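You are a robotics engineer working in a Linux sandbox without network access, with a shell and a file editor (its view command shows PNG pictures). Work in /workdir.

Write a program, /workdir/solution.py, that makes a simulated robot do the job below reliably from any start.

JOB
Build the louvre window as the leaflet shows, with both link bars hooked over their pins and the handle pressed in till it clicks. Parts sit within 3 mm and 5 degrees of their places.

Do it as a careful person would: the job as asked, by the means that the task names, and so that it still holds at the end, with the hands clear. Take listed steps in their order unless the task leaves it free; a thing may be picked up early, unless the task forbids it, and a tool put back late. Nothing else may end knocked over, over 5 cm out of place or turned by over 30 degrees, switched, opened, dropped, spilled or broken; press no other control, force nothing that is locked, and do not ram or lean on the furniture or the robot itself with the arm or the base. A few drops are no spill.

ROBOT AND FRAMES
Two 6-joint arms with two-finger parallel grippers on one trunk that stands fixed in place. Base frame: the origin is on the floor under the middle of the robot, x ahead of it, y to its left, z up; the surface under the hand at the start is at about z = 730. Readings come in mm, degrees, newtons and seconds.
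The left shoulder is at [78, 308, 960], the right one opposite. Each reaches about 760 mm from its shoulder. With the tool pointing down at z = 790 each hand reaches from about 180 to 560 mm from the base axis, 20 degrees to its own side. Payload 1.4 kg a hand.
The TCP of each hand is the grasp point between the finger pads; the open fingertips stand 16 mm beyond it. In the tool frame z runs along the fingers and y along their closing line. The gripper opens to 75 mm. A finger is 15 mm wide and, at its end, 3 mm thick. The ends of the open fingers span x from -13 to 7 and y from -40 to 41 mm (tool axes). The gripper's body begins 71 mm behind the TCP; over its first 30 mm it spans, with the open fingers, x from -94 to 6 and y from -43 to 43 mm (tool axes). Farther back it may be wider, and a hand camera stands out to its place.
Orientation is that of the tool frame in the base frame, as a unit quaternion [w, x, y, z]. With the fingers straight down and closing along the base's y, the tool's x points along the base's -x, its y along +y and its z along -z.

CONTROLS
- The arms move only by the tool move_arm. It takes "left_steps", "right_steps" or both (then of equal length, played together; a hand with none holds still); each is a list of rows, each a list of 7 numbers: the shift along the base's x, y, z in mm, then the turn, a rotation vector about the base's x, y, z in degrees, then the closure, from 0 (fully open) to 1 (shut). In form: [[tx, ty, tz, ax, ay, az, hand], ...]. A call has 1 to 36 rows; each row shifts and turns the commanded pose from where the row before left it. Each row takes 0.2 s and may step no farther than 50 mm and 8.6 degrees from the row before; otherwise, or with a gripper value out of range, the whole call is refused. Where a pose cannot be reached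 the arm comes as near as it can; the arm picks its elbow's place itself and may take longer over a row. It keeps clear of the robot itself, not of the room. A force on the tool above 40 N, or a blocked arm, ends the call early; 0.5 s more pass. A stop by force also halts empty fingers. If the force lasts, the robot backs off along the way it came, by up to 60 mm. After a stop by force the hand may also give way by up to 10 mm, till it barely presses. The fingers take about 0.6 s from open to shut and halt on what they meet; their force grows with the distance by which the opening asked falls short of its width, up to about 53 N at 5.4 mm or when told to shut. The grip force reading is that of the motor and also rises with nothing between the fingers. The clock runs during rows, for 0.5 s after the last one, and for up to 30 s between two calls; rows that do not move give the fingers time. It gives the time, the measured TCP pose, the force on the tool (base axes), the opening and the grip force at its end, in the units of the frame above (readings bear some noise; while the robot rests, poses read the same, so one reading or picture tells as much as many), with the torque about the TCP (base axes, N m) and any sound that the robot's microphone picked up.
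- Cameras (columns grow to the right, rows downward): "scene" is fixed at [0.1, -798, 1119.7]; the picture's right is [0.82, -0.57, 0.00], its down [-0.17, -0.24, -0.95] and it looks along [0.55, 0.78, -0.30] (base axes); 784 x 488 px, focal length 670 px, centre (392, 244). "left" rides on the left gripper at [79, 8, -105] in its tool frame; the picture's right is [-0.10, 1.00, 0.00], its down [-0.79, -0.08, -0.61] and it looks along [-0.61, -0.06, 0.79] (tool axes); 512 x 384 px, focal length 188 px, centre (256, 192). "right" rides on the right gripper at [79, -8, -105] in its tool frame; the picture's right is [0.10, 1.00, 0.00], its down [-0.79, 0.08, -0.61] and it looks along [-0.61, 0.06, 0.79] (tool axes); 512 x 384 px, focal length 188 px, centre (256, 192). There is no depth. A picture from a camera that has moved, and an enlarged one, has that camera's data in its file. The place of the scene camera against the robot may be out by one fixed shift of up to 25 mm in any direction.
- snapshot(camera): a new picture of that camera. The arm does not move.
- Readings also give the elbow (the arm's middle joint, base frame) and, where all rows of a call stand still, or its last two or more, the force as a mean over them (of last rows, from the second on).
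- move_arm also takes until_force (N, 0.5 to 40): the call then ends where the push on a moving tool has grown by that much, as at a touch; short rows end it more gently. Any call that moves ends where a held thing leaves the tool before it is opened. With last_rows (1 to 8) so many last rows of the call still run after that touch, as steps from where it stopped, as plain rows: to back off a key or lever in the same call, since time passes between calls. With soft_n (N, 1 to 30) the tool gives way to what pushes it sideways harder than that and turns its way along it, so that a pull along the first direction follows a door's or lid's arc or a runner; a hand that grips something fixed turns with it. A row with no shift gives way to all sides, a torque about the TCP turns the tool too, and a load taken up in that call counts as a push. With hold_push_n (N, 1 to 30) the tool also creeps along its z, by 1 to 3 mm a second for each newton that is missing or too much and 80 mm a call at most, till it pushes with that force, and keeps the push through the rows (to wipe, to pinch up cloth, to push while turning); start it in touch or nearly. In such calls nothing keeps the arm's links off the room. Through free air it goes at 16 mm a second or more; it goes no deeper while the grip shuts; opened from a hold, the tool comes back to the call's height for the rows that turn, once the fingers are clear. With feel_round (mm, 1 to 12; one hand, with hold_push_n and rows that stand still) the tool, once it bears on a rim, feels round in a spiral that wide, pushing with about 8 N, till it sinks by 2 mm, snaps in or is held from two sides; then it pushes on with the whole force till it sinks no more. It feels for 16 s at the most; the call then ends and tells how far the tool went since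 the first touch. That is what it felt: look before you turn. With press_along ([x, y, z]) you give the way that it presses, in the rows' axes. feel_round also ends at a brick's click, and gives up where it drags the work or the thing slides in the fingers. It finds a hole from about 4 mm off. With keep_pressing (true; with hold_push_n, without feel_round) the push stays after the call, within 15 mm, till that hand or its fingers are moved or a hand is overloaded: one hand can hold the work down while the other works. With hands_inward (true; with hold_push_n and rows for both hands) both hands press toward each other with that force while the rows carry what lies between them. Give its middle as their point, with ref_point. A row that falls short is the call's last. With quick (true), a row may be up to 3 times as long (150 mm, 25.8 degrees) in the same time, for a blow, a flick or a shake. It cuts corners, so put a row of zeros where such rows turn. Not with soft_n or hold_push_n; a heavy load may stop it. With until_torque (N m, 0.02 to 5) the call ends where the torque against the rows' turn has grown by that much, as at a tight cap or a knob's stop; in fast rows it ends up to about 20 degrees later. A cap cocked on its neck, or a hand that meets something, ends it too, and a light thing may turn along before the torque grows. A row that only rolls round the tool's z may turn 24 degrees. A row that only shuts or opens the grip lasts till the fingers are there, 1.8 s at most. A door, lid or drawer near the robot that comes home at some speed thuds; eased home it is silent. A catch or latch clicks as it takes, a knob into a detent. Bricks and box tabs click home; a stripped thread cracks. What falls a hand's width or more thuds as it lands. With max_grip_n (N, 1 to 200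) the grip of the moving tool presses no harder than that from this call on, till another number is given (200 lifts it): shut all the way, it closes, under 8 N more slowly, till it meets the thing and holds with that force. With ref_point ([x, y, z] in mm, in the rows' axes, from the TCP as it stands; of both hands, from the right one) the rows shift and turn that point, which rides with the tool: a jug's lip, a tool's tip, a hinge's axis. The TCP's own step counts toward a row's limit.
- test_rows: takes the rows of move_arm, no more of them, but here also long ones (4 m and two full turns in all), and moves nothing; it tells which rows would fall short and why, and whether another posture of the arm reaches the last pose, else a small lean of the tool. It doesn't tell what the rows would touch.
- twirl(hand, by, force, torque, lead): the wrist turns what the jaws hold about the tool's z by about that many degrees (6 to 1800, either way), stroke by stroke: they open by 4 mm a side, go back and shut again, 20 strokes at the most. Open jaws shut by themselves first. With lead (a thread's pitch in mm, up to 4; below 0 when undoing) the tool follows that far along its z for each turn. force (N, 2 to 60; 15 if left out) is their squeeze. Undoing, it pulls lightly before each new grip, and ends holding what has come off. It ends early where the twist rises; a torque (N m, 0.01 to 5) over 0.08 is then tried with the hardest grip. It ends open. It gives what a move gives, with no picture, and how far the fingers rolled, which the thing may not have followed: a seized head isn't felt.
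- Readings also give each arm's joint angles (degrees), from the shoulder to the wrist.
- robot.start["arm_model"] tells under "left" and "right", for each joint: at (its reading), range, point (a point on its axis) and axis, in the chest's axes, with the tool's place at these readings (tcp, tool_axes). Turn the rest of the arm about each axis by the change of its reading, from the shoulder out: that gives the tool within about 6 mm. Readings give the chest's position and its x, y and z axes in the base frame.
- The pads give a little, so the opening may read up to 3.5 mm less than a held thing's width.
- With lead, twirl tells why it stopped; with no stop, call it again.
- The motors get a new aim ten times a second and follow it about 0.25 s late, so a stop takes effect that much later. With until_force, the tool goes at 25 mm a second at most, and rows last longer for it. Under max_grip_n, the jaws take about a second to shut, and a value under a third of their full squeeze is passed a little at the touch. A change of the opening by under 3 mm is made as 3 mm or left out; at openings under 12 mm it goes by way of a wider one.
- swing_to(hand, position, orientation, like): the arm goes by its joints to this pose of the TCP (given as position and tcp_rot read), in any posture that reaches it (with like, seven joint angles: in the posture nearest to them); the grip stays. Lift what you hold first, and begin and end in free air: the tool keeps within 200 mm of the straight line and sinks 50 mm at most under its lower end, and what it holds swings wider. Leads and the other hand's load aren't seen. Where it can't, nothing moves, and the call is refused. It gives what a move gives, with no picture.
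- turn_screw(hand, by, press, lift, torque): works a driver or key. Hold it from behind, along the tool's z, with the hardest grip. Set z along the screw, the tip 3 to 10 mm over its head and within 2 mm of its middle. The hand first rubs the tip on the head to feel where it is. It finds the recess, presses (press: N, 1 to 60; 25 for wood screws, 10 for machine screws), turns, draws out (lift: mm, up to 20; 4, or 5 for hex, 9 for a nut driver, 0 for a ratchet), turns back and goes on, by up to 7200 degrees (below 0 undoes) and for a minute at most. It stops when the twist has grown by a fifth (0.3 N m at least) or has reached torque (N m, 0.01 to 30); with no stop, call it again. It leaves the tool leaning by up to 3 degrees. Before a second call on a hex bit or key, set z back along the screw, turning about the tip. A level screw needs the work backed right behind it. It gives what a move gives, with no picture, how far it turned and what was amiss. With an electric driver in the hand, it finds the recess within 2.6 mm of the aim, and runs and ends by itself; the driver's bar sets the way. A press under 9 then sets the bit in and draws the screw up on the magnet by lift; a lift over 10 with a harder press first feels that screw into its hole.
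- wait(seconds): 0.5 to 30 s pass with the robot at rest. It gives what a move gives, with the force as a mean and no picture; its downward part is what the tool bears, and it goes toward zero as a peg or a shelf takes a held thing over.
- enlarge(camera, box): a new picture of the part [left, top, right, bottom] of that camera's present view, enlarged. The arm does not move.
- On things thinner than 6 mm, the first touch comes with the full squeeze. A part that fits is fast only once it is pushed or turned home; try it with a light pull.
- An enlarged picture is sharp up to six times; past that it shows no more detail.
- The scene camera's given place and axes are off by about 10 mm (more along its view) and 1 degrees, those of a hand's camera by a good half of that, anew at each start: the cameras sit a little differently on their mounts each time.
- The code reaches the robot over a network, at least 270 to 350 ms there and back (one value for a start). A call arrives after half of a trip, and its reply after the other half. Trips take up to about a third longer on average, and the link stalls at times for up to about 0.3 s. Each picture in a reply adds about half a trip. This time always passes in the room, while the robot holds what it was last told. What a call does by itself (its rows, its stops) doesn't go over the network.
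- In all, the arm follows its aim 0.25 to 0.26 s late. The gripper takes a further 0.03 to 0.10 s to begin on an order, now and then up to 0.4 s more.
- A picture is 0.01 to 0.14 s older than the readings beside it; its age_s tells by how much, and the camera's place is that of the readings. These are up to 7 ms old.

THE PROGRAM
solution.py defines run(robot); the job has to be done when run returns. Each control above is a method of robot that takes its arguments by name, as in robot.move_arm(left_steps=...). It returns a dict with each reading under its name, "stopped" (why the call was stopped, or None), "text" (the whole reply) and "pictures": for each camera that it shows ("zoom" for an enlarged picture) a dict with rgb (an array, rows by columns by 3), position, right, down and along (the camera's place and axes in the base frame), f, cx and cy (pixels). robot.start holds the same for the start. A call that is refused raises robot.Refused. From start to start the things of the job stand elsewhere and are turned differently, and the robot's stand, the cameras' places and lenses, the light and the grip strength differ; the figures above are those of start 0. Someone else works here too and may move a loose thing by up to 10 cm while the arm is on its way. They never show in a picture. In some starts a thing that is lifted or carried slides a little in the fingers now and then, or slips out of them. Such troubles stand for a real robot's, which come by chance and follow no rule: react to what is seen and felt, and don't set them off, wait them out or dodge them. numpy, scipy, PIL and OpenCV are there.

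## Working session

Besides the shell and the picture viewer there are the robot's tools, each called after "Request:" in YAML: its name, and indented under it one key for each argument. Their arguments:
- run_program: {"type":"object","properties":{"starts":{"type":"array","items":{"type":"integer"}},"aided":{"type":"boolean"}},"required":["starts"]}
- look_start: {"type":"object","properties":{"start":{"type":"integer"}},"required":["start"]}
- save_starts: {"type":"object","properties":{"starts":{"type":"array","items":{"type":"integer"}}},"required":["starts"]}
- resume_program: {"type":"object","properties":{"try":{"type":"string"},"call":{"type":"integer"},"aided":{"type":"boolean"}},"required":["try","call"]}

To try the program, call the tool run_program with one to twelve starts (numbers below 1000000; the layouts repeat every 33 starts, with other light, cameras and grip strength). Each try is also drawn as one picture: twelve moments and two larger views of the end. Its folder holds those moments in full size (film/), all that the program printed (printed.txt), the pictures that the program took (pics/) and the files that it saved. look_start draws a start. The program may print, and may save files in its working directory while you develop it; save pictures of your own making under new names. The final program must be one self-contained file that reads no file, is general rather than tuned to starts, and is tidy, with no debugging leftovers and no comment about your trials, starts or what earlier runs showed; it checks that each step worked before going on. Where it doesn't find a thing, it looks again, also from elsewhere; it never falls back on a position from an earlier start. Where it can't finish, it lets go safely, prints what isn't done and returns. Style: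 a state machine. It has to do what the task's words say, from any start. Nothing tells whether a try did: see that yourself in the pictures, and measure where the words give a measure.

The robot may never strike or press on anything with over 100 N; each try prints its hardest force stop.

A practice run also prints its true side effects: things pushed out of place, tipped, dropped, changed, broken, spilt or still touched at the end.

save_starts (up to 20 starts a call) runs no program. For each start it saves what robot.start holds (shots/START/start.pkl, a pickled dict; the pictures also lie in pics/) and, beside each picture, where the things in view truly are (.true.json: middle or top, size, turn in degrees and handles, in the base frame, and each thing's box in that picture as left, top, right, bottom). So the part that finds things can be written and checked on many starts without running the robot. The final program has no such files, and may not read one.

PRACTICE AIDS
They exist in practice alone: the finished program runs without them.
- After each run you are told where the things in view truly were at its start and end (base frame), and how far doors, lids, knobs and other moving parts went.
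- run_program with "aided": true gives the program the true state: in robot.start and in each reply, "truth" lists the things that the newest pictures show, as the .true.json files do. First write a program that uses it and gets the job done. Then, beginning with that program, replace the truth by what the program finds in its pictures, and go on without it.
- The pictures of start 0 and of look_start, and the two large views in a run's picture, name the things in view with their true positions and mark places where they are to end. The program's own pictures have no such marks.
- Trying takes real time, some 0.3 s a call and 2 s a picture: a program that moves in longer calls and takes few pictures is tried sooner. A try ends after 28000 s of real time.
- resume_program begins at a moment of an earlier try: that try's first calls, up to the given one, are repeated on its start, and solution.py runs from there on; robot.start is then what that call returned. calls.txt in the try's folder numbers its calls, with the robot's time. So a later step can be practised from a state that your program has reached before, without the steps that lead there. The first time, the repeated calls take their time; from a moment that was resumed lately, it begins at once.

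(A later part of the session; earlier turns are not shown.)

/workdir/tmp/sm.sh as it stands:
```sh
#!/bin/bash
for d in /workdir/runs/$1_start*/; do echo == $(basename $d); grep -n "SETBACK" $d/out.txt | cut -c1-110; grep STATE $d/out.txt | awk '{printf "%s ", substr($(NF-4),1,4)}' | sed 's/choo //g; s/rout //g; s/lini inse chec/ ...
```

```bash
cd /workdir && cat src/g_plans.py
```

```text
# ---------------------------------------------------------------- grasps and plans

FINGERTIP, BACK_OFF = 16.0, 48.0
HANDOVER_COST, DRAG_COST = 120.0, 300.0
SWAY = np.array([(x, y, 1.5, 0) for x in (-3.5, 3.5) for y in (-3.5, 3.5)])
PAD = np.array([0.0, 0.0, 9.0])
CLOSING = {"x": turn("z", 90) @ turn("x", 180), "y": turn("x", 180), "z": turn("x", 90)}
Pinch = collections.namedtuple("Pinch", "centre axis width angles beyond cost")


class Kind:
    """A kind of part: its shape, the turns that leave it the same, and the ways to hold it.

    A pinch has the pads close on a point along an axis, from several angles, with the tips so far beyond the point.
    The part comes out of its rack by lift. It is measured at rise above its seat, and its tips begin to go in at
    entry above it; it is pressed home with one of the forces (N) after the other. Its twins are poses that look much
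    like it. It counts as seen where pictures bear out the share sure of its outline.
    """

    def __init__(self, name, shape, symmetries, pinches, lift, rise, entry, tips, forces=(7, 12), twins=(), sure=SURE):
        self.name, self.shape, self.symmetries = name, shape, np.reshape(symmetries, (-1, 4, 4))
        self.lift, self.rise, self.entry, self.tips = lift, rise, entry, np.array(tips, float)
        self.forces, self.twins, self.sure = forces, twins, sure
        rows = [(S @ shift(*pinch.centre) @ CLOSING[pinch.axis] @ turn("y", angle) @ turn("z", flip)
                 @ shift(0, 0, pinch.beyond - FINGERTIP), pinch.width, pinch.cost)
                for pinch in pinches for S in self.symmetries for angle in pinch.angles for flip in (0, 180)]
        grasps, widths, costs = map(np.array, zip(*rows))
        keep = np.zeros(len(rows), bool)
        keep[np.unique(grasps.round(2).reshape(-1, 16) + 0.0, axis=0, return_index=True)[1]] = True
        keep &= Thing(shape, np.eye(4)).clearance(carry(grasps, hand_balls(widths + 2))) > 0
        self.grasps, self.widths, self.costs = grasps[keep], widths[keep], costs[keep]

    def pairs(self):
        """For each two grasps, the cost of having both on the part at once."""
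        return np.array([self.beside(grasp) for grasp in self.grasps])

    def beside(self, grasp):
        """For each grasp, the cost of taking it while another hand has this one."""
        room = hand_room(carry(inv(grasp) @ self.grasps, hand_balls(self.widths + 16)))
        facing = self.grasps[:, :3, 2] @ grasp[:3, 2]
        return np.where((room > 3) & (facing < 0.55), 8 * np.maximum(14 - room, 0) + 20 * np.maximum(facing, 0), np.inf)


@functools.cache
def hand_field():
    """Distances from a hand with any opening up to 50 mm, on a grid of 4 mm in the tool's axes."""
    balls = hand_balls(np.array([8, 30, 50])).reshape(-1, 4)
    points = block(*(np.arange(-a, b, 4) for a, b in ((140, 148), (100, 104), (240, 60))))
    return np.concatenate([(cdist(some, balls[:, :3]) - balls[:, 3]).min(1)
                           for some in np.array_split(points, 40)]).reshape(72, 51, 75)


def hand_room(balls):
    """The least distance from a hand to each set of balls, which are given in its tool's axes."""
    cells = np.clip(((balls[..., :3] + [140, 100, 240]) / 4).round().astype(int), 0, [71, 50, 74])
    outside = norm(balls[..., :3] + [140, 100, 240] - 4 * cells)
    return (np.hypot(hand_field()[cells[..., 0], cells[..., 1], cells[..., 2]].clip(0), outside) - balls[..., 3]).min(-1)


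AROUND, ABOVE = range(0, 360, 15), range(-60, 61, 12)
CLIPS = Kind("clip", CLIP, np.eye(4), [
    Pinch((0, 0, 36), "x", 32.5, AROUND, 7, 0), Pinch((0, 0, 27), "x", 32.5, AROUND, 7, 12),
    Pinch((0, 0, 44), "x", 32.5, AROUND, 7, 12),
    Pinch((-1, 0, PIN_Z), "x", 30.5, AROUND, 7, 25), Pinch((-7, 0, 60), "x", 19, AROUND, 7, 25),
    Pinch((-7, 0, 5), "x", 19, AROUND, 7, 25),
    Pinch((-7, 0, 77), "y", 12, range(-108, 109, 12), 9, 0), Pinch((10, 0, 34), "y", 16, range(0, 360, 30), 7, 10),
    Pinch((-7, 0, 6), "y", 12, range(135, 286, 15), 7, 10)], lift=30, rise=58, entry=26, tips=[(12, 0, 14)],
    twins=[shift(x, 0, 45) @ turn(axis, 180) @ shift(-x, 0, -45) for axis, x in (("x", 0), ("y", -7), ("z", -7))])
SLATS = Kind("slat", SLAT, [turn("z", a) @ shift(0, 0, 50) @ turn("x", b) @ shift(0, 0, -50) for a in (0, 180) for b in (0, 180)], [
    Pinch((0, 0, 82), "y", 5, ABOVE, 14, 0), Pinch((35, 0, 82), "y", 5, ABOVE, 14, 25),
    Pinch((70, 0, 82), "y", 5, ABOVE, 14, 70), Pinch((86, 0, 50), "y", 5, (-120, -90, -60, 60, 90, 120), 14, 80)],
    lift=50, rise=108, entry=86, tips=[(-105, 0, 0), (105, 0, 0)])
BARS = Kind("link bar", BAR, turn("z", [0, 180]), [
    Pinch((44, 0, 18), "y", 4, ABOVE, 6, 0), Pinch((32, 0, 18), "y", 4, ABOVE, 6, 5), Pinch((56, 0, 18), "y", 4, ABOVE, 6, 12),
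    Pinch((0, 0, 14), "y", 4, range(0, 360, 30), 7, 0), Pinch((0, 0, 12), "z", 24, range(-30, 211, 30), 2, 30)],
    lift=25, rise=46, entry=19, tips=[(-SOCKET_PITCH, 0, 0), (SOCKET_PITCH, 0, 0)], sure=0.48)
HANDLES = Kind("handle", HANDLE, turn("z", np.arange(0, 360, 20)), [
    Pinch((0, 0, 62), "y", 17, range(0, 121, 15), 9, 0), Pinch((0, 0, 20), "y", 8, (90, 120, 150, 180), 5, 20)],
    lift=28, rise=36, entry=BUSH_TOP - HANDLE_Z, tips=[(0, 0, 0)], forces=(22, 28, 34, 34))

Step = collections.namedtuple("Step", "kind seat name")
STEPS = (
    [Step(CLIPS, shift(side * JAMB, y, 5) @ turn("z", 90 - 90 * side), f"a clip in the jamb {word} the bush")
     for side, word in ((-1, "without"), (1, "with")) for y in (SOCKET_PITCH, 0, -SOCKET_PITCH)]
    + [Step(SLATS, shift(0, y, 9), "a slat") for y in (SOCKET_PITCH, 0, -SOCKET_PITCH)]
    + [Step(BARS, shift(side * BAR_X, 0, PIN_Z + 8 - NOTCH_TOP) @ turn("z", 90), "a link bar") for side in (-1, 1)]
    + [Step(HANDLES, shift(*BUSH, HANDLE_Z), "the handle")])
Pick = collections.namedtuple("Pick", "cost arm part grasp width opening")
Drag = collections.namedtuple("Drag", "cost arm part tool motion")


class Planner(Scene):
    """Chooses grasps, and the hands that a part goes through on the way to its seat."""

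    def strain(self, arm, q):
        """The cost of postures near the joints' limits; the first axis runs over the poses of one movement."""
        return np.nan_to_num(70 * np.exp(-arm.room(q).min(0) / 6), nan=np.inf)

    def placings(self, arm, step, grasps, widths):
        """The cost of seating the part with each grasp, in each of its equal poses."""
        seats = self.frame.T @ step.seat @ step.kind.symmetries
        tools, widths = seats @ grasps[:, None], np.repeat(widths[:, None], len(seats), 1)
        lean = np.degrees(np.arccos(np.clip(-tools[..., 2, 2], -1, 1)))
        lifts = shift(0, 0, np.array([0, 0.5, 1]) * step.kind.rise)[:, None, None]
        q = arm.ik(np.concatenate([lifts @ tools, [tools @ shift(0, 0, -35)]]), margin=0)
        costs = self.strain(arm, q) + lean ** 2 / 40 + np.where(lean > 66, np.inf, 0)
        if step.kind is CLIPS:
            costs += 15 * (grasps[:, 0, 0] < 0)[:, None]
        if step.kind is HANDLES:
            costs[costs > np.sort(costs, 1)[:, 1:2]] = np.inf
        open_ = np.isfinite(costs)
        q = q[:, open_]
        balls = arm.balls(q, widths[open_] + 10)
        pressing = q[0] + arm.yielding(q[0], -step.kind.forces[-2] * UP, arm.fk(q[0])[..., :3, 3])
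        room = np.min([self.clearance(balls, most=6).min(0), arm.own_room(q, balls).min(0), 3 * arm.room(pressing),
                       arm.own_room(pressing, arm.balls(pressing, widths[open_])) - 3], 0)
        costs[open_] += np.where(room > 0.5, 6 * np.maximum(6 - room, 0), np.inf)
        costs[open_] += 8 * np.maximum(np.abs(pressing - q[0]).max(1) - 11, 0)
        return costs

    def prospects(self, step):
        """For each arm and grasp, the cost of getting the part seated from there, with up to three handovers."""
        kind = step.kind
        values = {arm: self.placings(arm, step, kind.grasps, kind.widths).min(1) + kind.costs for arm in self.arms}
        for _ in range(3):
            values = {arm: np.minimum(values[arm], HANDOVER_COST + kind.costs + (kind.pairs + values[self.other(arm)]).min(1))
                      for arm in self.arms}
        return values

    def pickings(self, arm, kind, part, values):
        """The best way for the arm to pick the part up, given what each grasp is worth afterwards; or None."""
        index, roll, lift = grid(np.flatnonzero(np.isfinite(values)), (-8, 0, 8), (0, 2, 4))
        index = index.astype(int)
        tools = shift(0, 0, lift) @ part.T @ kind.grasps[index] @ shift(0, 0, 9) @ turn("x", roll) @ shift(0, 0, -9)
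        away = [tools @ shift(0, 0, -back) for back in (0, 14, BACK_OFF)]
        q = arm.ik(np.array([*away, shift(0, 0, kind.lift) @ tools]), margin=0)
        costs = values[index] + self.strain(arm, q) + 30 * (1 + tools[:, 2, 2]) + 1.2 * np.abs(roll) + 9 * lift
        costs += self.random.uniform(0, 25 * part.failures, len(costs))
        best = np.flatnonzero(np.isfinite(costs) & (tools[:, 2, 2] < 0))
        best = best[np.argsort(costs[best])[:500]]
        index, tools, q, costs = index[best], tools[best], q[:, best], costs[best]
        widths, soft, picks = kind.widths[index], self.loose(CLIP), []
        for margin, cost in ((12, 0), (7, 12), (4, 35)) if len(best) else ():
            balls = arm.balls(q[[0, 0, 1, 2]], widths + 2 * margin * np.array([[0], [1], [1], [1]]))
            hard = self.clearance(balls, [part, *soft], 0).min(0)
            beside = self.apart(balls[1] + SWAY[:, None, None], [part, *soft], 0).min(0)
            others = np.min([np.full(len(best), 30)] + [thing.clearance(balls, 4).min(0) for thing in soft if thing is not part], 0)
            total = costs + cost - 28 * beside + 14 * np.maximum(4 - others, 0)
            total[(hard < -1.2) | (others < -2.5) | (arm.own_room(q[[0, 0, 1, 2]], balls).min(0) < 0)] = np.inf
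            k = total.argmin()
            if np.isfinite(total[k]):
                picks.append(Pick(total[k], arm, part, inv(part.T) @ tools[k], widths[k], widths[k] + 2 * margin))
        return min(picks, key=lambda pick: pick.cost, default=None)

    def burden(self, part):
        """The cost of taking a part that others lie on, or that was hard to make out or to pick."""
        raised = np.array([part.balls + [0, 0, h, 0] for h in (0, 6, 14, 24)])
        rooms = [thing.clearance(raised) for thing in self.loose(CLIP) if thing is not part]
        covered = sum(room[1:].min() < min(room[0] - 1.5, -1) for room in rooms)
        return 150 * covered + 400 * max(SURE + 0.08 - part.merit, 0) + 60 * part.failures

    def choose(self, step, parts):
        """The best pick for a step among these parts, or a drag that makes a better one possible; or None."""
        def cost(plan):
            return plan.cost + self.burden(plan.part) if plan else np.inf

        values, pairs = self.prospects(step), list(itertools.product(self.arms, parts))
        plans = [self.pickings(arm, step.kind, part, values[arm]) for arm, part in pairs]
        dbg.log("picks", [(p.arm.side, p.part.centre.round(), int(p.cost), int(self.burden(p.part))) for p in plans if p])  #DEV
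        if step.kind is not SLATS and all(not plan or plan.cost > values[plan.arm].min() + DRAG_COST for plan in plans):
            plans += [self.plan_drag(arm, step.kind, part, values[arm]) for arm, part in pairs]
            dbg.log("drags", [(p.arm.side, p.part.centre.round(), int(p.cost), gap(p.motion @ p.tool, p.tool)[[0, 1, 5]]) for p in plans[len(pairs):] if p])  #DEV
        return min(plans, key=cost, default=None)

    def comfort(self, arm, balls, skip):
        """The cost of leaving a part's balls at places where they are hemmed in or hard to reach."""
        x, y, _ = np.moveaxis(balls[..., :3].mean(-2), -1, 0)
        far = np.hypot(x - arm.base()[0, 3], y - arm.base()[1, 3]) - 480
        return 4 * (35 - self.apart(balls, skip, 35)) + np.maximum([far, 300 - x, (-400 - y) / 2], 0).sum(0)

    def hardship(self, arm, kind, part, values, motions):
        """Roughly what it would cost to pick a part up after each of these motions over the table."""
        tools = part.T @ kind.grasps
        index = np.flatnonzero((tools[:, 2, 2] < -0.75) & (np.abs(tools[:, 2, 1]) < 0.3))
        tools = shift(0, 0, 8) @ motions[:, None] @ tools[index]
        costs = values[index] + self.strain(arm, arm.ik(np.array([tools, tools @ shift(0, 0, -BACK_OFF)])))
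        near = np.nonzero(np.isfinite(costs))
        costs[near] += 25 * (6 - self.apart(carry(tools[near], hand_balls(kind.widths[index[near[1]]] + 20)[:, ::3]), [part], 6))
        return costs.min(1, initial=700)

    def drags(self, arm, kind, part, values):
        """Paths along which a part can be dragged, and what each costs till the part is picked up, with more drags or none."""
        x, y, spin = grid(np.arange(-175, 176, 25), np.arange(-175, 176, 25), np.arange(-75, 76, 25))
        steps, marks = np.c_[x, y, 0 * x, np.outer(spin, UP)], np.c_[x, y, spin]
        paths = nudge(np.eye(4), np.multiply.outer(np.linspace(0, 1, 9), steps), part.centre)
        swept = carry(paths[1:], part.balls[::len(part.balls) // 40 + 1] + [0, 0, 1.5, 0])
        bumps = 40 * np.maximum(-self.apart(swept, [part, *self.loose(CLIP)], 1), 0)
        places = 0.4 * self.comfort(arm, swept[-1], [part]) + bumps[-1]
        direct = later = places + self.hardship(arm, kind, part, values, paths[-1])
        hops = cdist(marks, marks)
        hops = np.where(hops < 40, 0.25 * hops + 0.2 * places, np.inf)
        for _ in range(12):
            later = np.minimum(later, (hops + later).min(1))
        costs = np.minimum(direct, later + DRAG_COST / 2) + bumps.max(0) + 0.3 * norm(marks * [1, 1, 1.5])
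        return paths[:, norm(marks) > 0], costs[norm(marks) > 0]

    def plan_drag(self, arm, kind, part, values, count=12000):
        """The best way to drag and turn a part into the open, with the shut fingertips on top of it; or None."""
        balls = part.balls[self.random.integers(len(part.balls), size=count)]
        fingers = np.c_[self.random.normal(size=(count, 2)) * self.random.uniform(0, 1.5, (count, 1)), -np.ones(count)]
        tools = heading(fingers, self.random.normal(size=(count, 3)), balls[:, :3] + balls[:, 3:] * UP) @ shift(0, 0, -FINGERTIP)
        q = arm.ik(shift(0, 0, [[35], [3]]) @ tools)
        able = np.flatnonzero(np.isfinite(q[..., 0]).all(0))[:1000]
        hand = arm.balls(q[:, able], 0.0)
        able = able[np.minimum(self.clearance(hand, [part, *self.loose(CLIP)], 3) - 2, self.apart(hand, most=1)).min(0) > 0]
        if not len(able):
            return None
        paths, efforts = self.drags(arm, kind, part, values)
        efforts += self.random.uniform(0, 30 * part.failures, len(efforts))
        some, able = np.argsort(efforts)[(600 * self.random.random(count) ** 3).astype(int)], self.random.choice(able, count)
        paths, tools = paths[::2, some], tools[able]
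        q = arm.ik(shift(0, 0, 3) @ paths @ tools)
        costs = efforts[some] + self.strain(arm, q) + 80 * (1 + tools[:, 2, 2]) + norm(balls[able, :3] - part.centre)
        for k in np.argsort(costs)[:min(500, np.isfinite(costs).sum())]:
            hand = arm.balls(q[:, k], 0.0)
            if min(self.clearance(hand, [part, *self.loose(CLIP)]).min() - 2, arm.own_room(q[:, k], hand).min() - 8) > 0:
                return Drag(costs[k] + DRAG_COST / 2, arm, part, tools[k], paths[-1, k])
        return None

    def plan_lay_down(self, arm, count=40000):
        """A tool pose at which the held part touches a free part of the table and lies as low as it can."""
        part = arm.held
        parts = pose(Rotation.random(count, self.random).as_matrix()) @ shift(*-part.shape.centre)
        balls = carry(parts, part.shape.balls[::len(part.shape.balls) // 40 + 1])
        heights = -(balls[..., 2] - balls[..., 3]).min(1)
        x, y = self.random.uniform([300, -480], [620, 480], (count, 2)).T
        tools = shift(x, y, TABLE + heights) @ parts @ inv(arm.grip)
        q = arm.ik(shift(0, 0, [[0], [45]]) @ tools)
        hand = carry(tools, hand_balls(arm.width + 16)[::6])
        costs = self.strain(arm, q) + 4 * heights + np.where((hand[..., 2] - hand[..., 3]).min(1) > TABLE + 3, 0, np.inf)
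        best = np.argsort(costs)[:min(600, np.isfinite(costs).sum())]
        costs = costs[best] + self.comfort(arm, carry(tools[best] @ arm.grip, part.shape.balls), [])
        for k in best[np.argsort(costs)]:
            hand = self.balls(arm, q[:, k], arm.width + 16, load=False)
            if min(self.clearance(hand).min(), arm.own_room(q[:, k], hand).min()) > 2:
                return tools[k]
        raise Setback("there is no free place on the table")

    def meeting(self, giver, kind, grasp, width):
        """Joint angles at which the other hand can come in to this grasp on the giver's part, with their cost."""
        taker, count = self.other(giver), 30000
        axes = Rotation.random(count, self.random).as_matrix()
        places = self.random.uniform([250, -170, TABLE + 130], [480, 200, TABLE + 300], (count, 3))
        parts = pose(axes, places) @ shift(*-kind.shape.centre)
        parts = parts[np.isfinite(giver.ik(parts @ inv(giver.grip), margin=6)[:, 0])]
        ways = shift(0, 0, [[0], [-BACK_OFF]])
        gives, takes = giver.ik(parts @ inv(giver.grip) @ ways, margin=6), taker.ik(parts @ grasp @ ways, margin=6)
        costs = (self.strain(giver, gives) + self.strain(taker, takes) + 0.2 * (parts[:, 2, 3] - TABLE)
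                 + 0.2 * (norm(gives[0] - giver.q) + norm(takes[0] - Calibration.USUAL)))
        for k in np.argsort(costs)[:min(60, np.isfinite(costs).sum())]:
            one, two = self.balls(giver, gives[:, k]), taker.balls(takes[:, k], width + 24)
            links = sum(map(len, LINK_BALLS))
            apart = min(between(one[0, :links], two[0]), between(two[0, :links], one[0]))
            rooms = [self.clearance(one).min(), self.clearance(two).min(), apart - 10, between(one[0], two[1]) + 12,
                     giver.own_room(gives[:, k], one).min() + 20, taker.own_room(takes[:, k], two).min() + 20]
            if min(rooms) > 25:
                return costs[k], gives[0, k], takes[1, k]
        return None

    def plan_handover(self, giver, step):
        """The other hand's grasp, its width, and the joint angles of both arms as that hand comes in."""
        kind, plans = step.kind, []
        costs = kind.beside(inv(giver.grip)) + self.prospects(step)[self.other(giver)]
        for tried, k in enumerate(np.argsort(costs)[:min(24, np.isfinite(costs).sum())]):
            if plans and tried >= 5:
                break
            meeting = self.meeting(giver, kind, kind.grasps[k], kind.widths[k])
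            if meeting:
                plans.append((costs[k] + meeting[0], kind.grasps[k], kind.widths[k], *meeting[1:]))
        if not plans:
            raise Setback(f"the {kind.name} can't be passed to the other hand")
        return min(plans, key=lambda plan: plan[0])[1:]
```

```bash
cd /workdir && cat src/h_skills.py
```

```text
# ---------------------------------------------------------------- handling parts

ON_TABLE = np.array([3, 3, 2.5, 2.5, 2.5, 3])
IN_HAND = np.array([4, 0.7, 4, 0.8, 5, 0.8])
IN_AIR = np.array([3, 3, 3, 2.5, 2.5, 2.5])
IN_SEAT = np.array([1.5, 1.5, 3, 2, 2, 2])
SIGHT_DOUBT = np.array([1.0, 1.0, 1.0, 0.3, 0.3, 0.3])
HOVER = 5.0
PECKS = ((0, 0), (0, 1.5), (0, -1.5), (1.3, 0), (-1.3, 0))


def squared(grip, grasp):
    """A part's pose in the hand once the pads have turned it flat and brought it to the middle."""
    axis = grip[:3, np.abs(grip[1, :3]).argmax()]
    spin = Rotation.align_vectors([[0, np.sign(axis[1]), 0]], [axis])[0].as_rotvec(degrees=True)
    grip = nudge(grip, [0, 0, 0, *spin], PAD)
    return shift(0, -put(grip @ grasp, PAD)[1], 0) @ grip


class Fitter(Planner):
    """Picks parts up, passes them from hand to hand, and seats them."""

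    def reach(self, arm, tool):
        """Takes the hand to a pose in free air; the other arm steps aside if it is in the way."""
        other, q = self.other(arm), self.line(arm, tool, tool)[0]
        if between(self.balls(arm, fill([arm.q, q], 12)), self.balls(other)).min() < 60:
            self.travel({other: REST, arm: q})
        else:
            self.travel({arm: q})

    def back_off(self, arm, distance=BACK_OFF):
        """Draws the hand back along its fingers, as far as the arm can."""
        tools = arm.tool @ shift(0, 0, -np.linspace(0, distance, 9))
        self.glide(arm, tools[np.isfinite(arm.ik(tools, margin=-1.5)[:, 0]).cumprod().sum() - 1], speed=20)

    def lift_clear(self, arm, least=0.0):
        """Lifts the hand straight up till it and its load are clear of all things, or as far as the arm can.

        A load that is caught is put back and let go.
        """
        start, heights = arm.tool, np.arange(least, 130, 10)
        q = arm.ik(shift(0, 0, heights) @ start, margin=-1)
        q = q[:np.isfinite(q[:, 0]).cumprod().sum()]
        height = heights[np.minimum(self.clearance(self.balls(arm, q)), 12).argmax()] if len(q) else 0
        if height:
            self.glide(arm, shift(0, 0, height) @ start, speed=12)
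        if arm.held and arm.tool[2, 3] - start[2, 3] < min(height - 12, height / 2):
            self.glide(arm, start, speed=8, trust=0)
            self.let_go(arm, 8)
            self.frame.merit = 0.0
            raise Setback("the part is caught")

    def release(self, arm, spare=12.0):
        """Opens the hand by so much on each side."""
        arm.held = None
        self.set_fingers(arm, arm.opening + 2 * spare)

    def let_go(self, arm, spare, distance=BACK_OFF):
        """Leaves the held part where it is, and draws the hand back."""
        arm.held.merit = 0.0
        self.things.append(arm.held)
        self.release(arm, spare)
        self.back_off(arm, distance)

    def make_out(self, views, part, twins, doubt, axes=np.eye(3)):
        """Sets a part's pose by the views, if need be turned to a twin's; returns how well they bear it out."""
        start, trials = part.T, []
        for k, twin in enumerate([np.eye(4), *twins]):
            part.T = start @ twin
            outlines = refit(views, part, doubt, self.random, axes, self.solids())
            share, length = support(outlines)
            trials.append((share * min(length / 100, 1) - 0.04 * bool(k), part.T, outlines))
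            if trials[0][0] > 0.8:
                break
        share, part.T, outlines = max(trials, key=lambda trial: trial[0])
        dbg.fit("part %s" % np.round([100 * t[0] for t in trials]), outlines, part, start, self.frame if len(views) > 1 else None)  #DEV
        return share

    def close_in(self, arm, part, grasp, width):
        """Takes the open hand in to the grasp and shuts it."""
        goal, opening = part.T @ grasp, FULL_OPENING * (1 - arm.closure)
        self.settle(arm, goal @ shift(0, 0, -20), goal[:3, 2], within=1.8)
        self.glide(arm, goal, speed=8, trust=0)
        short = -put(inv(goal), arm.tool[:3, 3])[2]
        if short < 6:
            self.set_fingers(arm, 0)
        dbg.log("closed", arm.side, "short %.1f" % short, "width", arm.opening, width, gap(arm.tool, goal))  #DEV
        if short >= 6 or not max(width - 4.5, SHUT) < arm.opening < width + 3:
            self.set_fingers(arm, opening)
            self.back_off(arm)
            raise Setback("the fingers did not close on the part as they should")
        arm.held, arm.width, arm.grip = part, width, squared(inv(arm.tool) @ part.T, grasp)

    def pick(self, kind, pick):
        """Picks a loose part up, after a last look from just in front of it; tells whether it lay as planned."""
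        arm, part, planned = pick.arm, pick.part, pick.part.T
        part.failures += 1
        arm.closure = 1 - pick.opening / FULL_OPENING
        self.reach(arm, part.T @ pick.grasp @ shift(0, 0, -BACK_OFF))
        part.merit = self.make_out([self.look(arm, part.corners)], part, kind.twins,
                                   IN_RACK if kind.shape in RACKS else ON_TABLE)
        if part.merit < max(kind.sure - 0.06 * (part.failures - 1), GLIMPSED):
            part.T, part.merit = planned, 0.0
            raise Setback(f"the {kind.name} is not where it was")
        if norm(gap(part.T @ pick.grasp, planned @ pick.grasp)) > 14:
            return False
        part.merit = 0.0
        self.close_in(arm, part, pick.grasp, pick.width)
        self.things.remove(part)
        part.failures = 0
        self.lift_clear(arm, kind.lift)
        return True

    def drag(self, drag):
        """Drags a part over the table under the shut fingertips."""
        arm, part = drag.arm, drag.part
        part.failures += 1
        arm.closure = 1.0
        self.reach(arm, shift(0, 0, 35) @ drag.tool)
        self.settle(arm, shift(0, 0, 6) @ drag.tool, -UP, within=2.0)
        self.glide(arm, drag.tool, speed=4, trust=0)
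        part.T, part.merit = drag.motion @ part.T, 0.0
        self.bear_down(arm, drag.motion @ drag.tool, 4.0, put(arm.tool, FINGERTIP * UP))
        self.lift_clear(arm, 30)

    def lay_down(self, arm):
        """Lays the held part on a free part of the table."""
        tool = self.plan_lay_down(arm)
        self.reach(arm, shift(0, 0, 45) @ tool)
        self.glide(arm, tool, speed=8, trust=0)
        self.let_go(arm, 8)

    def hand_over(self, giver, step):
        """Passes the held part to the other hand."""
        taker, part = self.other(giver), giver.held
        grasp, width, giving, taking = self.plan_handover(giver, step)
        taker.closure = 1 - (width + 28) / FULL_OPENING
        self.travel({giver: giving, taker: taking})
        view, felt = self.look(taker, part.corners), part.T
        share = self.make_out([view], part, (), IN_AIR * (1 + part.failures / 2))
        if share < GLIMPSED and not part.failures:
            raise Setback(f"the {step.kind.name} can't be made out in the hand")
        self.close_in(taker, Thing(part.shape, part.T if share > SURE else felt), grasp, width)
        taker.held = part
        self.release(giver)
        self.back_off(giver)

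    def side_view(self, arm, postures, points):
        """Joint angles from which the other hand sees points from this hand's side, and is clear of its postures."""
        side, whim = arm.fk(postures[0])[:3, 1], self.random.normal(0, 80 * bool(arm.held.failures), 3)
        q = self.vantage(self.other(arm), points, (220, 400), lambda ways, _: 450 * (1 - np.abs(ways @ side)) + ways @ whim,
                         self.balls(arm, np.array(postures), load=False), skip=self.seated())
        return REST if q is None else q

    def examine(self, arm):
        """Has the other hand look at a held part that may have turned or slid far between the pads."""
        part, watcher, shape = arm.held, self.other(arm), arm.held.shape
        self.travel({watcher: self.side_view(arm, [arm.q], part.corners)})
        x, z, spin = grid(np.arange(-12, 13, 3), np.arange(-12, 13, 3), np.arange(-90, 91, 3))
        seeds, axes = arm.tool @ nudge(arm.grip, np.c_[x, 0 * x, z, 0 * x, spin, 0 * x], PAD), arm.tool[:3, :3]
        view = self.look(watcher, np.vstack(put(seeds[::20], shape.corners)), margin=0)
        to_tool, pad = inv(arm.tool), inv(arm.grip) @ shift(*PAD)

        def prior(poses):
            return -0.012 * norm(gap(to_tool @ poses @ pad, shift(*PAD)) / (IN_AIR * [2.5, 1, 2.5, 1, 15, 1])) ** 2

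        twins = [inv(part.T) @ found.T for by_colour in (False, True) for found in search(
            [view], shape, seeds, np.diag(IN_AIR) @ np.kron(np.eye(2), axes.T), (3, 1.5), 1, -9, self.random, prior, by_colour)]
        share = self.make_out([view], part, twins, IN_AIR, axes)
        slide = gap(to_tool @ part.T @ pad, shift(*PAD)) * [1, 0, 1, 0, 1, 0]
        dbg.log("slide", share, slide)  #DEV
        if share > 0.45 and norm(slide) > 7:
            arm.grip = nudge(arm.grip, slide, PAD)
        part.T = arm.tool @ arm.grip

    # -- seating

    def goal(self, arm, step, x=0.0, y=0.0, z=0.0):
        """The tool's pose that brings the held part to this offset from its seat."""
        return self.frame.T @ step.seat @ shift(x, y, z) @ inv(arm.grip)

    def offset(self, part, step, points):
        """Where these points of a part are, from their places when it is seated."""
        return put(inv(self.frame.T @ step.seat) @ part.T, points) - points

    def height(self, part, step):
        """How far the part's tips are above their places."""
        return self.offset(part, step, step.kind.tips)[:, 2].mean()

    def watch(self, arm, step, q):
        """Joint angles from which the other hand sees the seat from the side, while this arm comes down from q."""
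        seats = self.frame.T @ step.seat @ shift(0, 0, [0, step.kind.entry])
        down = self.line(arm, arm.fk(q), self.goal(arm, step))[-1]
        pressing = down + arm.yielding(down, -step.kind.forces[0] * UP, arm.fk(down)[:3, 3])
        return self.side_view(arm, [q, (q + down) / 2, down, pressing], np.vstack(put(seats, step.kind.shape.corners)))

    def frame_view(self, arm, landmarks):
        """A whole picture from a hand's camera with its pose set by the frame, or None if that is not seen."""
        view, trials = self.look(arm), []
        for rough in (False, True):
            outlines = self.orient(view, landmarks, rough)
            share, length = support(outlines)
            dbg.fit("frame " + arm.side, outlines, view, view.T_read)  #DEV
            trials.append((share * min(length / 400, 1), view.T))
            if trials[0][0] > 0.68:
                break
        share, view.T = max(trials, key=lambda trial: trial[0])
        return view if share > 0.52 else None

    def gauge(self, arm, step, part, doubt, twins=()):
        """Measures with both cameras where a part is against the frame, and where the frame is for this arm.

        Returns how well the pictures bear out the part's pose.
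        """
        landmarks = [self.frame, *(each for each in self.seated() if each.shape is CLIP)]
        points, guess = np.vstack([part.corners, put(self.frame.T @ step.seat, part.shape.corners)]), part.T
        wholes, closes, beliefs = [], [], []
        for each in (arm, self.other(arm)):
            whole = self.frame_view(each, landmarks)
            if whole:
                close = self.look(each, points, margin=20)
                close.T, wholes, closes = whole.T, wholes + [whole], closes + [close]
                beliefs += [Belief(whole, 4 * CAMERA_DOUBT), Belief(close, 0.15 * CAMERA_DOUBT, anchor=whole)]
            elif each is arm:
                self.frame.merit = 0.0
                raise Setback("the frame is not where it was")
        if arm.held:
            part.T = guess = closes[0].T @ inv(arm.mount()) @ arm.grip
        axes = (guess @ inv(arm.grip))[:3, :3]
        self.make_out(closes, part, twins, doubt + SIGHT_DOUBT, axes)
        beliefs.append(Belief(part, doubt, axes, anchor=closes[0]) if arm.held else Belief(part, doubt))
        outlines = adjust(wholes + closes, [*landmarks, part], beliefs, (2, 2, 1.5, 1.5, 1, 1), self.solids())
        share, length = support([outline for outline in outlines if outline.view in closes], part)
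        dbg.fit("gauge", [outline for outline in outlines if outline.view in closes], part, guess, self.frame, wholes)  #DEV
        world = arm.camera(arm.motors) @ inv(closes[0].T)
        self.move_frame(world @ self.frame.T)
        part.T = world @ part.T
        return share * min(length / 100, 1)

    def gauge_grip(self, arm, step, doubt):
        """Measures how the part sits in the hand."""
        part = arm.held
        share = self.gauge(arm, step, part, doubt)
        if share < SURE:
            share = self.gauge(arm, step, part, IN_HAND * [2.5, 1.5, 2.5, 1.5, 2.5, 1.5], step.kind.twins)
        if share < 0.5:
            raise Setback(f"the {step.kind.name} can't be made out in the hand")
        arm.grip = inv(arm.tool) @ part.T

    def hover(self, arm, step, x=0.0, y=0.0):
        """Brings the part's tips to just above the way in; a clip comes from inside the frame, along the jamb."""
        inward = float(step.kind is CLIPS)
        way = (self.frame.T @ step.seat)[:3, :3] @ unit([0.4 * inward, 0, -1])
        goal = self.goal(arm, step, x - inward, y, step.kind.entry + HOVER)
        self.settle(arm, goal, way, 0.9, put(arm.grip, step.kind.tips))

    def line_up(self, arm, step):
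        """Brings the held part over its seat and measures it there; tells whether it sits in the hand as planned."""
        kind, planned = step.kind, arm.grip
        above = self.goal(arm, step, -4.0 * (kind is CLIPS), 0, kind.rise)
        q = self.line(arm, above, above)[0]
        self.travel({self.other(arm): self.watch(arm, step, q), arm: q})
        self.gauge_grip(arm, step, IN_HAND)
        if norm(gap(arm.grip, planned)[3:]) > 12:
            return False
        for _ in range(3):
            self.hover(arm, step)
            before = self.offset(arm.held, step, kind.tips)
            self.gauge_grip(arm, step, IN_HAND / 2)
            change = self.offset(arm.held, step, kind.tips) - before
            dbg.log("change", change.ravel(), "now", self.offset(arm.held, step, kind.tips).ravel())  #DEV
            if np.abs(change).max() < 3:
                return True
        raise Setback(f"the {kind.name} does not keep still")

    def enter(self, arm, step):
        """Lowers the lined-up part into the way in; where it meets the rim, it tries a little to each side.

        A clip that stops at the end of its tongue's taper is turned to and fro.
        """
        kind, part = step.kind, arm.held
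        depth = 17 if kind is BARS else 12
        for x, y in PECKS:
            miss = self.offset(part, step, kind.tips) - [x - (kind is CLIPS), y, kind.entry + HOVER]
            if norm(miss * [1, 1, 0.35]).max() > 1:
                self.hover(arm, step, x, y)
            self.glide(arm, *(self.goal(arm, step, x, y, kind.entry + z) for z in (1, -depth)), speed=4, trust=0)
            dbg.log("peck", x, y, self.offset(part, step, kind.tips).ravel(), arm.force)  #DEV
            for twist in (3, -3) if kind is CLIPS else ():
                if kind.entry - depth + 6.5 < self.height(part, step) < kind.entry - 2:
                    self.glide(arm, nudge(self.goal(arm, step, x, y, kind.entry - depth - 4), [0, 0, 0, 0, 0, twist],
                                          put(part.T, kind.tips[0])), speed=3, trust=0)
                    dbg.log("twist", twist, self.offset(part, step, kind.tips).ravel(), arm.force)  #DEV
            if self.height(part, step) < kind.entry - depth + 6.5:
                return
            self.glide(arm, self.goal(arm, step, x, y, kind.entry + HOVER + 3), speed=8)
        raise Setback(f"the {kind.name} does not go in")

    def press_home(self, arm, step):
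        """Lowers the part all the way and presses on it: the handle till it clicks, the others till they are down."""
        kind, part, clicks = step.kind, arm.held, self.clicks
        self.glide(arm, self.goal(arm, step), speed=9, trust=0)
        for force in kind.forces:
            self.bear_down(arm, self.goal(arm, step), force, put(part.T, kind.tips.mean(0)))
            dbg.log("pressed", force, self.clicks - clicks, self.offset(part, step, kind.tips).ravel(), arm.force)  #DEV
            if self.clicks > clicks if kind is HANDLES else self.height(part, step) < 3:
                return
        if not (self.is_fast(arm) if kind is HANDLES else self.height(part, step) < 7):
            raise Setback(f"the {kind.name} does not go home")

    def is_fast(self, arm):
        """Tries the held part with a light pull."""
        start = arm.tool
        self.glide(arm, shift(0, 0, 16) @ start, speed=5, trust=0)
        if arm.tool[2, 3] > start[2, 3] + 6:
            return False
        self.ease_off(arm)
        return True

    def is_near(self, part, step, slack):
        """Whether a part's middle is near its place; the clips hide the ends of a slat, and its length gets more slack."""
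        miss = self.offset(part, step, part.shape.centre[None])[0]
        return norm(miss / [3 if step.kind is SLATS else 1, 1, 1]) < slack

    def check(self, arm, step, part):
        """Looks at a part that was let go in its seat; tells whether it sits there."""
        part.T = self.frame.T @ step.seat
        part.merit = self.gauge(arm, step, part, IN_SEAT)
        dbg.log("seated", step.name, "%.2f" % part.merit, self.offset(part, step, part.shape.corners).mean(0))  #DEV
        return part.merit > 0.45 and self.is_near(part, step, 3.5)
```

```bash
cd /workdir && cat src/i_machine.py
```

```text
# ---------------------------------------------------------------- the state machine

PATIENCE = 30
PATIENCE = 15  #DEV
TILES = np.array([(x, y) for x in (330, 620) for y in (-430, -150, 130, 410)], float)


class Job(Fitter):
    """Each state is a method that does one stage of the work and returns the next state."""

    def __init__(self, robot):
        super().__init__(robot)
        self.steps, self.detours = list(STEPS), 0
        self.surveyed, self.plan, self.spots = False, None, []

    @property
    def step(self):
        return self.steps[0]

    @property
    def holder(self):
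        return next((arm for arm in self.arms if arm.held), None)

    def missing(self, shape):
        """How many parts of a shape are still to be seated."""
        return sum(step.kind.shape is shape for step in self.steps)

    def calibrating(self):
        self.locate_frame()
        for arm in self.arms:
            self.sight_fingers(arm)
        return self.surveying

    def surveying(self):
        """Looks over the table; where slats, bars or the handle are missing, it begins anew, twice at the most."""
        self.survey()
        if self.detours < 2 and sum(len(self.loose(shape)) for shape in (SLAT, BAR, HANDLE)) < 6:
            raise Setback("not all parts were found")
        self.surveyed = True
        return self.choosing

    def relocating(self):
        self.relocate_frame()
        return self.routing if self.holder else self.choosing

    def choosing(self):
        """Decides how to get hold of a part; one that is in the seat's way goes first, unless it sits in it."""
        kind = self.step.kind
        seat = Thing(kind.shape, self.frame.T @ self.step.seat)
        parts = [part for part in self.loose(kind.shape) if seat.clearance(part.balls) < 10] or self.loose(kind.shape)
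        for part in parts:
            if part.merit and part.failures < 2 and self.is_near(part, self.step, 7):
                self.plan = self.right, part
                return self.reviewing
        self.plan = self.choose(self.step, parts)
        if self.plan and self.plan.part.merit < kind.sure:
            self.spots.insert(0, (self.plan.part.centre, kind.shape.radius + (40 if self.plan.part.merit else 100)))
        elif self.plan and self.plan.part.failures % 4 < 3:
            return self.picking if isinstance(self.plan, Pick) else self.dragging
        elif self.plan:
            self.plan.part.failures += 1
        return self.searching

    def searching(self):
        """Looks at the next spot; with none left, at the whole table, tile by tile."""
        shape = self.step.kind.shape
        self.detours += 1
        if not self.spots:
            usual = (400, 300 if shape is SLAT else -300)
            self.spots = [(tile, 170) for tile in TILES[np.argsort(norm(TILES - usual))]]
        self.inspect(shape, *self.spots.pop(0), self.missing(shape))
        return self.choosing

    def dragging(self):
        self.drag(self.plan)
        return self.choosing

    def picking(self):
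        return self.routing if self.pick(self.step.kind, self.plan) else self.choosing

    def routing(self):
        """Decides whether this hand seats the part, passes it on, or lays it down to take it anew."""
        arm, kind = self.holder, self.step.kind
        if arm.held.failures >= 5 and kind in (CLIPS, HANDLES):
            return self.laying_down
        costs = self.placings(arm, self.step, inv(arm.grip)[None], np.array([arm.width]))[0]
        dbg.log("routing", arm.side, costs.min())  #DEV
        if costs.min() > 200 + 100 * arm.held.failures:
            return self.passing
        arm.grip = arm.grip @ inv(kind.symmetries[costs.argmin()])
        return self.lining_up

    def examining(self):
        self.examine(self.holder)
        return self.routing

    def passing(self):
        self.detours += 1
        self.hand_over(self.holder, self.step)
        return self.routing

    def laying_down(self):
        self.holder.held.failures = 0
        self.lay_down(self.holder)
        return self.relocating

    def lining_up(self):
        if self.line_up(self.holder, self.step):
            return self.inserting
        self.detours += 1
        return self.routing

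    def inserting(self):
        arm = self.holder
        self.enter(arm, self.step)
        self.press_home(arm, self.step)
        self.plan = arm, arm.held
        self.let_go(arm, 5, 35)
        return self.checking

    def checking(self):
        arm, part = self.plan
        sits = self.check(arm, self.step, part)
        self.lift_clear(arm)
        return self.noting if sits else self.reviewing

    def reviewing(self):
        """Looks at the seat from other sides."""
        arm, part = self.plan
        part.failures += 1
        for _ in self.tour({each: part.corners for each in self.arms}, (260, 380), 2):
            if self.check(arm, self.step, part):
                return self.noting
        part.merit = 0.0
        raise Setback(f"the {self.step.kind.name} does not sit in its place")

    def noting(self):
        """Takes the step as done; once all parts of a kind are seated, no loose ones are left."""
        _, part = self.plan
        part.seat = self.steps.pop(0).seat
        if not self.missing(part.shape):
            self.things = [thing for thing in self.things if thing not in self.loose(part.shape)]
        self.move_frame(levelled(self.frame.T))
        self.detours, self.spots = 0, []
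        return self.choosing if self.steps else self.parking

    def recovering(self):
        """Notes a part that has slipped out, gets the hands clear, and goes on from what is then known."""
        self.detours += 1
        for arm in self.arms:
            if arm.held and arm.opening < SHUT:
                part, arm.held = arm.held, None
                part.T, part.merit = shift(0, 0, TABLE - part.corners[:, 2].min()) @ part.T, 0.0
                self.things.append(part)
            elif arm.held:
                arm.held.failures += 1
            self.lift_clear(arm)
        if not self.surveyed:
            return self.restarting
        if not self.frame.merit:
            return self.relocating
        if self.holder:
            return self.examining if self.holder.held.failures % 2 else self.routing
        return self.choosing

    def restarting(self):
        self.forget()
        return self.calibrating

    def giving_up(self):
        self.detours = 0
        for _ in range(5):
            with contextlib.suppress(Setback):
                if self.holder:
                    self.lay_down(self.holder)
        return self.parking

    def parking(self):
        self.travel({arm: REST for arm in self.arms})
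        return None


def run(robot):
    job = Job(robot)
    state = job.calibrating
    job, state = dbg.start(robot, globals())  #DEV
    while state:
        dbg.state(job, state)  #DEV
        try:
            state = state()
        except (Setback, robot.Refused, ValueError, IndexError, cv2.error):
            dbg.setback()  #DEV
            state = None if state in (job.giving_up, job.parking) else job.recovering
        if job.detours > PATIENCE:
            state = job.giving_up
    for step in job.steps:
        print("Not done:", step.name)
```

```bash
cd /workdir && tmp/sm.sh 030 2>&1 | cut -c1-900; sed -n 590,650p runs/030_start61/out.txt | cut -c1-200
```

```text
== 030_start61
319:[1053] SETBACK the clip is not where it was
353:[1149] SETBACK the fingers did not close on the part as they should
600:[1865] SETBACK the part has slipped out
624:[1925] SETBACK an arm was stopped on its way
cali surv sear pick pass OK noti sear pick pass OK noti sear drag sear sear pick pass OK noti sear pick reco sear sear pick reco sear sear pick pass OK noti sear pick pass OK noti sear pick pass pass OK noti pick reco pick lini reco exam OK noti pick OK noti sear pick OK noti pick pass OK noti pick OK noti pick OK noti park 
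[2870]    move right 12 to [ 297.9 -386.
== 030_start63
cali surv pick pass OK noti pick pass OK noti pick pass OK noti drag pick pass pass OK noti pick pass pass OK noti sear pick pass OK noti pick OK noti pick OK noti pick OK noti pick OK noti pick OK noti pick OK noti park 
[2205]    move right 13 to [ 309.2 -385.
== 030_start71
247:[ 819] SETBACK something is in the right hand's way
cali surv pick pass OK noti sear pick pass OK noti pick pass OK noti drag reco drag sear pick pass OK noti drag sear pick pass pass OK noti pick pass OK noti pick OK noti pick OK noti pick OK noti pick OK noti pick OK noti pick OK noti park 
[2268]    move right 10 to [ 286.8 -383.
== 030_start77
271:[ 890] SETBACK the clip can't be made out in the hand
cali surv pick pass OK noti pick pass OK noti sear pick pass OK noti sear pick pass reco exam pass pass OK noti drag sear pick pass OK noti sear pick pass OK noti pick OK noti pick OK noti pick OK noti pick OK noti pick OK noti pick OK noti park 
[2380]    move right 11 to [ 303.1 -383.
[1835] picks [('left', array([461., 294., 786.]), 26, 0), ('left', array([462., 349., 785.]), 26, 0), ('left', array([462., 404., 784.]), 26, 0)]
[1835] STATE picking call 368 step 6
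[1849]    move left 19 to [441.1 294.  863.3] err [1.2 2.2 1.9] dq [-0.4  0.3 -0.9  0.9 -0.2 -0.4] F [0.7 0.6 0. ] w 28.8 
[1851] FIT 112 part [80.] 0.80 374 [ 0.8 -1.3  0.4  0.2 -0.2 -0.1] | err [0.3 3.  0. ]
[1856]    move left 7 to [453.1 292.6 838.1] err [-0.4 -0.7 -0.4] dq [ 0.1  0.4 -0.6  0.8 -0.2 -0.2] F [-5.   0.1 -0.3] w 28.8 
[1858]    move left 4 to [461.3 292.8 819.8] err [-0.7  0.9 -0.1] dq [-0.2  0.1 -0.1  0.3 -0.2 -0.2] F [-1.2 -1.   1.2] w 28.8 
[1861] closed left short 0.2 width 4.8 5 [ 1.9  1.4  0.4 -0.1 -0.4 -0.1]
[1865]    HEARD 374 stopped in row 6 (left hand): the held thing left the tool; the commanded pose is now the measured one
[1865] CUT stopped in row 6 (left hand): the held thing left the tool; the commanded pose is now the measured one []
[1865]    move left 6 to [463.2 294.1 870.2] err [10.5 -0.6 12. ] dq [ 0.  -1.  -0.8 -1.1 -0.1  0. ] F [ 0.7 -0.5 -1.7] w 0.0 STOPPED
[1865] SETBACK the part has slipped out
[1865] STATE recovering call 374 step 6
[1865] STATE choosing call 374 step 6
[1868] picks [('left', array([462., 349., 785.]), 26, 0), ('left', array([462., 404., 784.]), 26, 0), ('left', array([474., 294., 786.]), 27, 280)]
[1868] STATE picking call 374 step 6
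[1873]    move left 3 to [441.3 349.2 863. ] err [0.3 0.7 1.7] dq [-0.2 -0.2 -0.   0.1 -0.2  0.1] F [ 4.2 -0.3  0.2] w 29.0 
[1875] FIT 113 part [92.] 0.92 426 [ 0.4 -0.1  1.   0.1 -0.2  0. ] | err [0.1 4.2 0.3]
[1879]    move left 7 to [452.9 349.1 838.3] err [-0.3 -0.4 -1.1] dq [ 0.2  0.3 -0.3  0.3  0.3 -0. ] F [-3.3  1.   0.4] w 29.0 
[1881]    move left 4 to [461.2 349.1 820.1] err [ 0.3 -0.8 -1. ] dq [ 0.1  0.5 -0.6  0.6 -0.  -0.1] F [-1.9  0.3  1.5] w 29.0 
[1883] closed left short -1.0 width 4.8 5 [ 3.7 -0.2 -0.2 -0.1 -0.4 -0.2]
[1888]    move left 6 to [464.9 349.  869.9] err [ 0.3  0.3 -2.4] dq [-0.   0.2  0.4 -0.7  0.   0. ] F [-1.  -0.7 -4.2] w 4.8 
[1888] STATE routing call 380 step 6
[1888] routing left 23.989444369939363
[1888] STATE lining_up call 380 step 6
[1898]    move right 8 to [ 331.    58.6 1008.9] err [-0.3 -1.4 -4.9] dq [-0.3  0.1  0.6 -0.2 -0.7  0.3] F [ 0.6 -0.1 -1.7] w 40.0 
[1898]    move left 16 to [488.2 101.5 930.6] err [-1.7  1.3 -2.7] dq [-0.2 -0.4  1.3 -0.6 -0.3  0. ] F [-5.4  2.  -3.4] w 4.8 
[1901] FIT 114 frame left 0.75 1734 [-1.2 -0.2 -1.2  0.3  0.4 -0. ] 
[1908] FIT 115 frame right 0.56 1704 [-2.1  0.  -1.  -0.2 -0.2  0.2] 
[1909] match [420, 444]
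[1910] FIT 116 frame right 0.30 988 [ -3.6  27.7 -12.2  -6.9   0.6   0.6] 
[1918] FIT 117 part [75.] 0.75 653 [-0.1  1.2  0.5  0.   0.1  0.3] | in frame [ -2.7  84.  163. ] true [ -2.9  83.9 163. ] tilt 1 yaw 1.0
[1919] FIT 118 gauge 0.76 657 [0.1 1.2 0.8 0.1 0.2 0.3] | in frame [ -2.7  84.2 163.3] true [ -2.9  83.9 163. ] tilt 1 yaw 1.0
[1925] CUT None ['left hand out of reach, approached as far as the arm can: row 1 (row 1: the arm would meet the other arm; short by 10.0 mm and 1.0 degrees)']
[1925]    move left 6 to [489.8 100.1 914.6] err [-3.1  2.2 13.4] dq [-0.2  0.1 -3.3  4.  -0.1  0.3] F [-2.5  0.5 -3.2] w 4.8 STOPPED
[1925] SETBACK an arm was stopped on its way
[1925] STATE recovering call 386 step 6
[1925] STATE examining call 386 step 6
[1928]    move right 4 to [ 349.9    5.2 1010.4] err [-1.3  0.  -3.4] dq [ 0.   0.4 -0.   0.3 -0.4  0.1] F [-0.7  0.5 -0.1] w 40.0 
[1932] FIT 119 part [74. 71. 72.] 0.74 532 [ 1.2 -1.3 -1.7  0.3  0.6 -0.7] | err [2.7 1.3 0.5]
[1932] slide 0.7359093761428329 [-0.5  0.   2.2  0.   0.3  0. ]
[1932] STATE routing call 388 step 6
[1932] routing left 23.863793144249875
[1932] STATE lining_up call 388 step 6
[1940]    move right 9 to [374.2  77.7 961.9] err [-1.3 -2.2 -2.6] dq [-0.1 -0.3  0.8 -0.2 -0.1  0.6] F [1.4 3.2 0.7] w 40.0 
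[1940]    move left 2 to [489.7 100.2 931.6] err [ 2.2 -0.4  2.5] dq [-0.1  0.7 -1.8  1.1 -0.1 -0.2] F [-1.4 -0.2 -2.1] w 4.8 
[1942] FIT 120 frame left 0.75 1711 [-0.4  0.9 -0.2 -0.  -0.   0.1] 
[1948] FIT 121 frame right 0.60 1545 [ 0.4 -0.1 -0.2 -0.5 -0.3  0.1] 
[1949] match [483]
[1949] FIT 122 frame right 0.60 1547 [ 2.   1.6  1.2 -0.6  0.  -0.2] 
[1955] FIT 123 part [89.] 0.89 731 [ 0.1 -0.7  0.1  0.2 -0.1 -0. ] | in frame [  0.2  90.2 169.4] true [ -1.1  90.  169. ] tilt 0 yaw 0.0
[1957] FIT 124 gauge 0.92 763 [ 0.6 -0.4 -0.2  0.1  0.  -0.2] | in frame [ -0.1  90.6 169.1] true [ -1.1  90.  169. ] tilt 0 yaw 0.0
[1964]    move left 6 to [489.5  99.6 915. ] err [-0.9 -0.1  2.7] dq [ 0.   0.1 -0.7  0.9 -0.1  0.1] F [ 3.8 -1.9 -2.2] w 4.8 
[1968]    move left 6 to [489.5  99.6 915. ] err [-0.8  0.1  1.4] dq [ 0.   0.1 -0.5  0.7  0.   0.1] F [ 3.4 -1.4 -2. ] w 4.8 
[1971]    move left 6 to [489.5  99.6 915. ] err [-1.   0.1 -1.8] dq [ 0.   0.   0.3 -0.1 -0.  -0.1] F [ 3.6 -1.3 -2.4] w 4.8 
[1975]    move left 6 to [489.5  99.6 915. ] err [-0.5  0.4 -0.1] dq [ 0.  -0.4  0.7 -0.5  0.2  0.1] F [ 2.1 -2.1 -2.3] w 4.8 
[1977] FIT 125 frame left 0.76 1713 [-0.7 -1.4 -0.5 -0.  -0.  -0. ] 
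[1983] FIT 126 frame right 0.59 1530 [ 0.6 -0.4  0.5 -0.5 -0.3  0.1] 
[1984] match [477, 371]
[1985] FIT 127 frame right 0.59 1527 [ 1.4  1.   1.3 -0.6 -0.1 -0.1] 
[1991] FIT 128 part [74.] 0.74 622 [ 0.  -0.1  0.7 -0.1  0.   0. ] | in frame [  1.   87.  150.1] true [  1.   87.1 149. ] tilt 0 yaw 0.0
[1992] FIT 129 gauge 0.81 685 [ 0.4 -0.4  0.3 -0.1  0.1 -0.1] | in frame [  1.2  87.3 149.7] true [  1.   87.1 149. ] tilt 0 yaw 0.0
```

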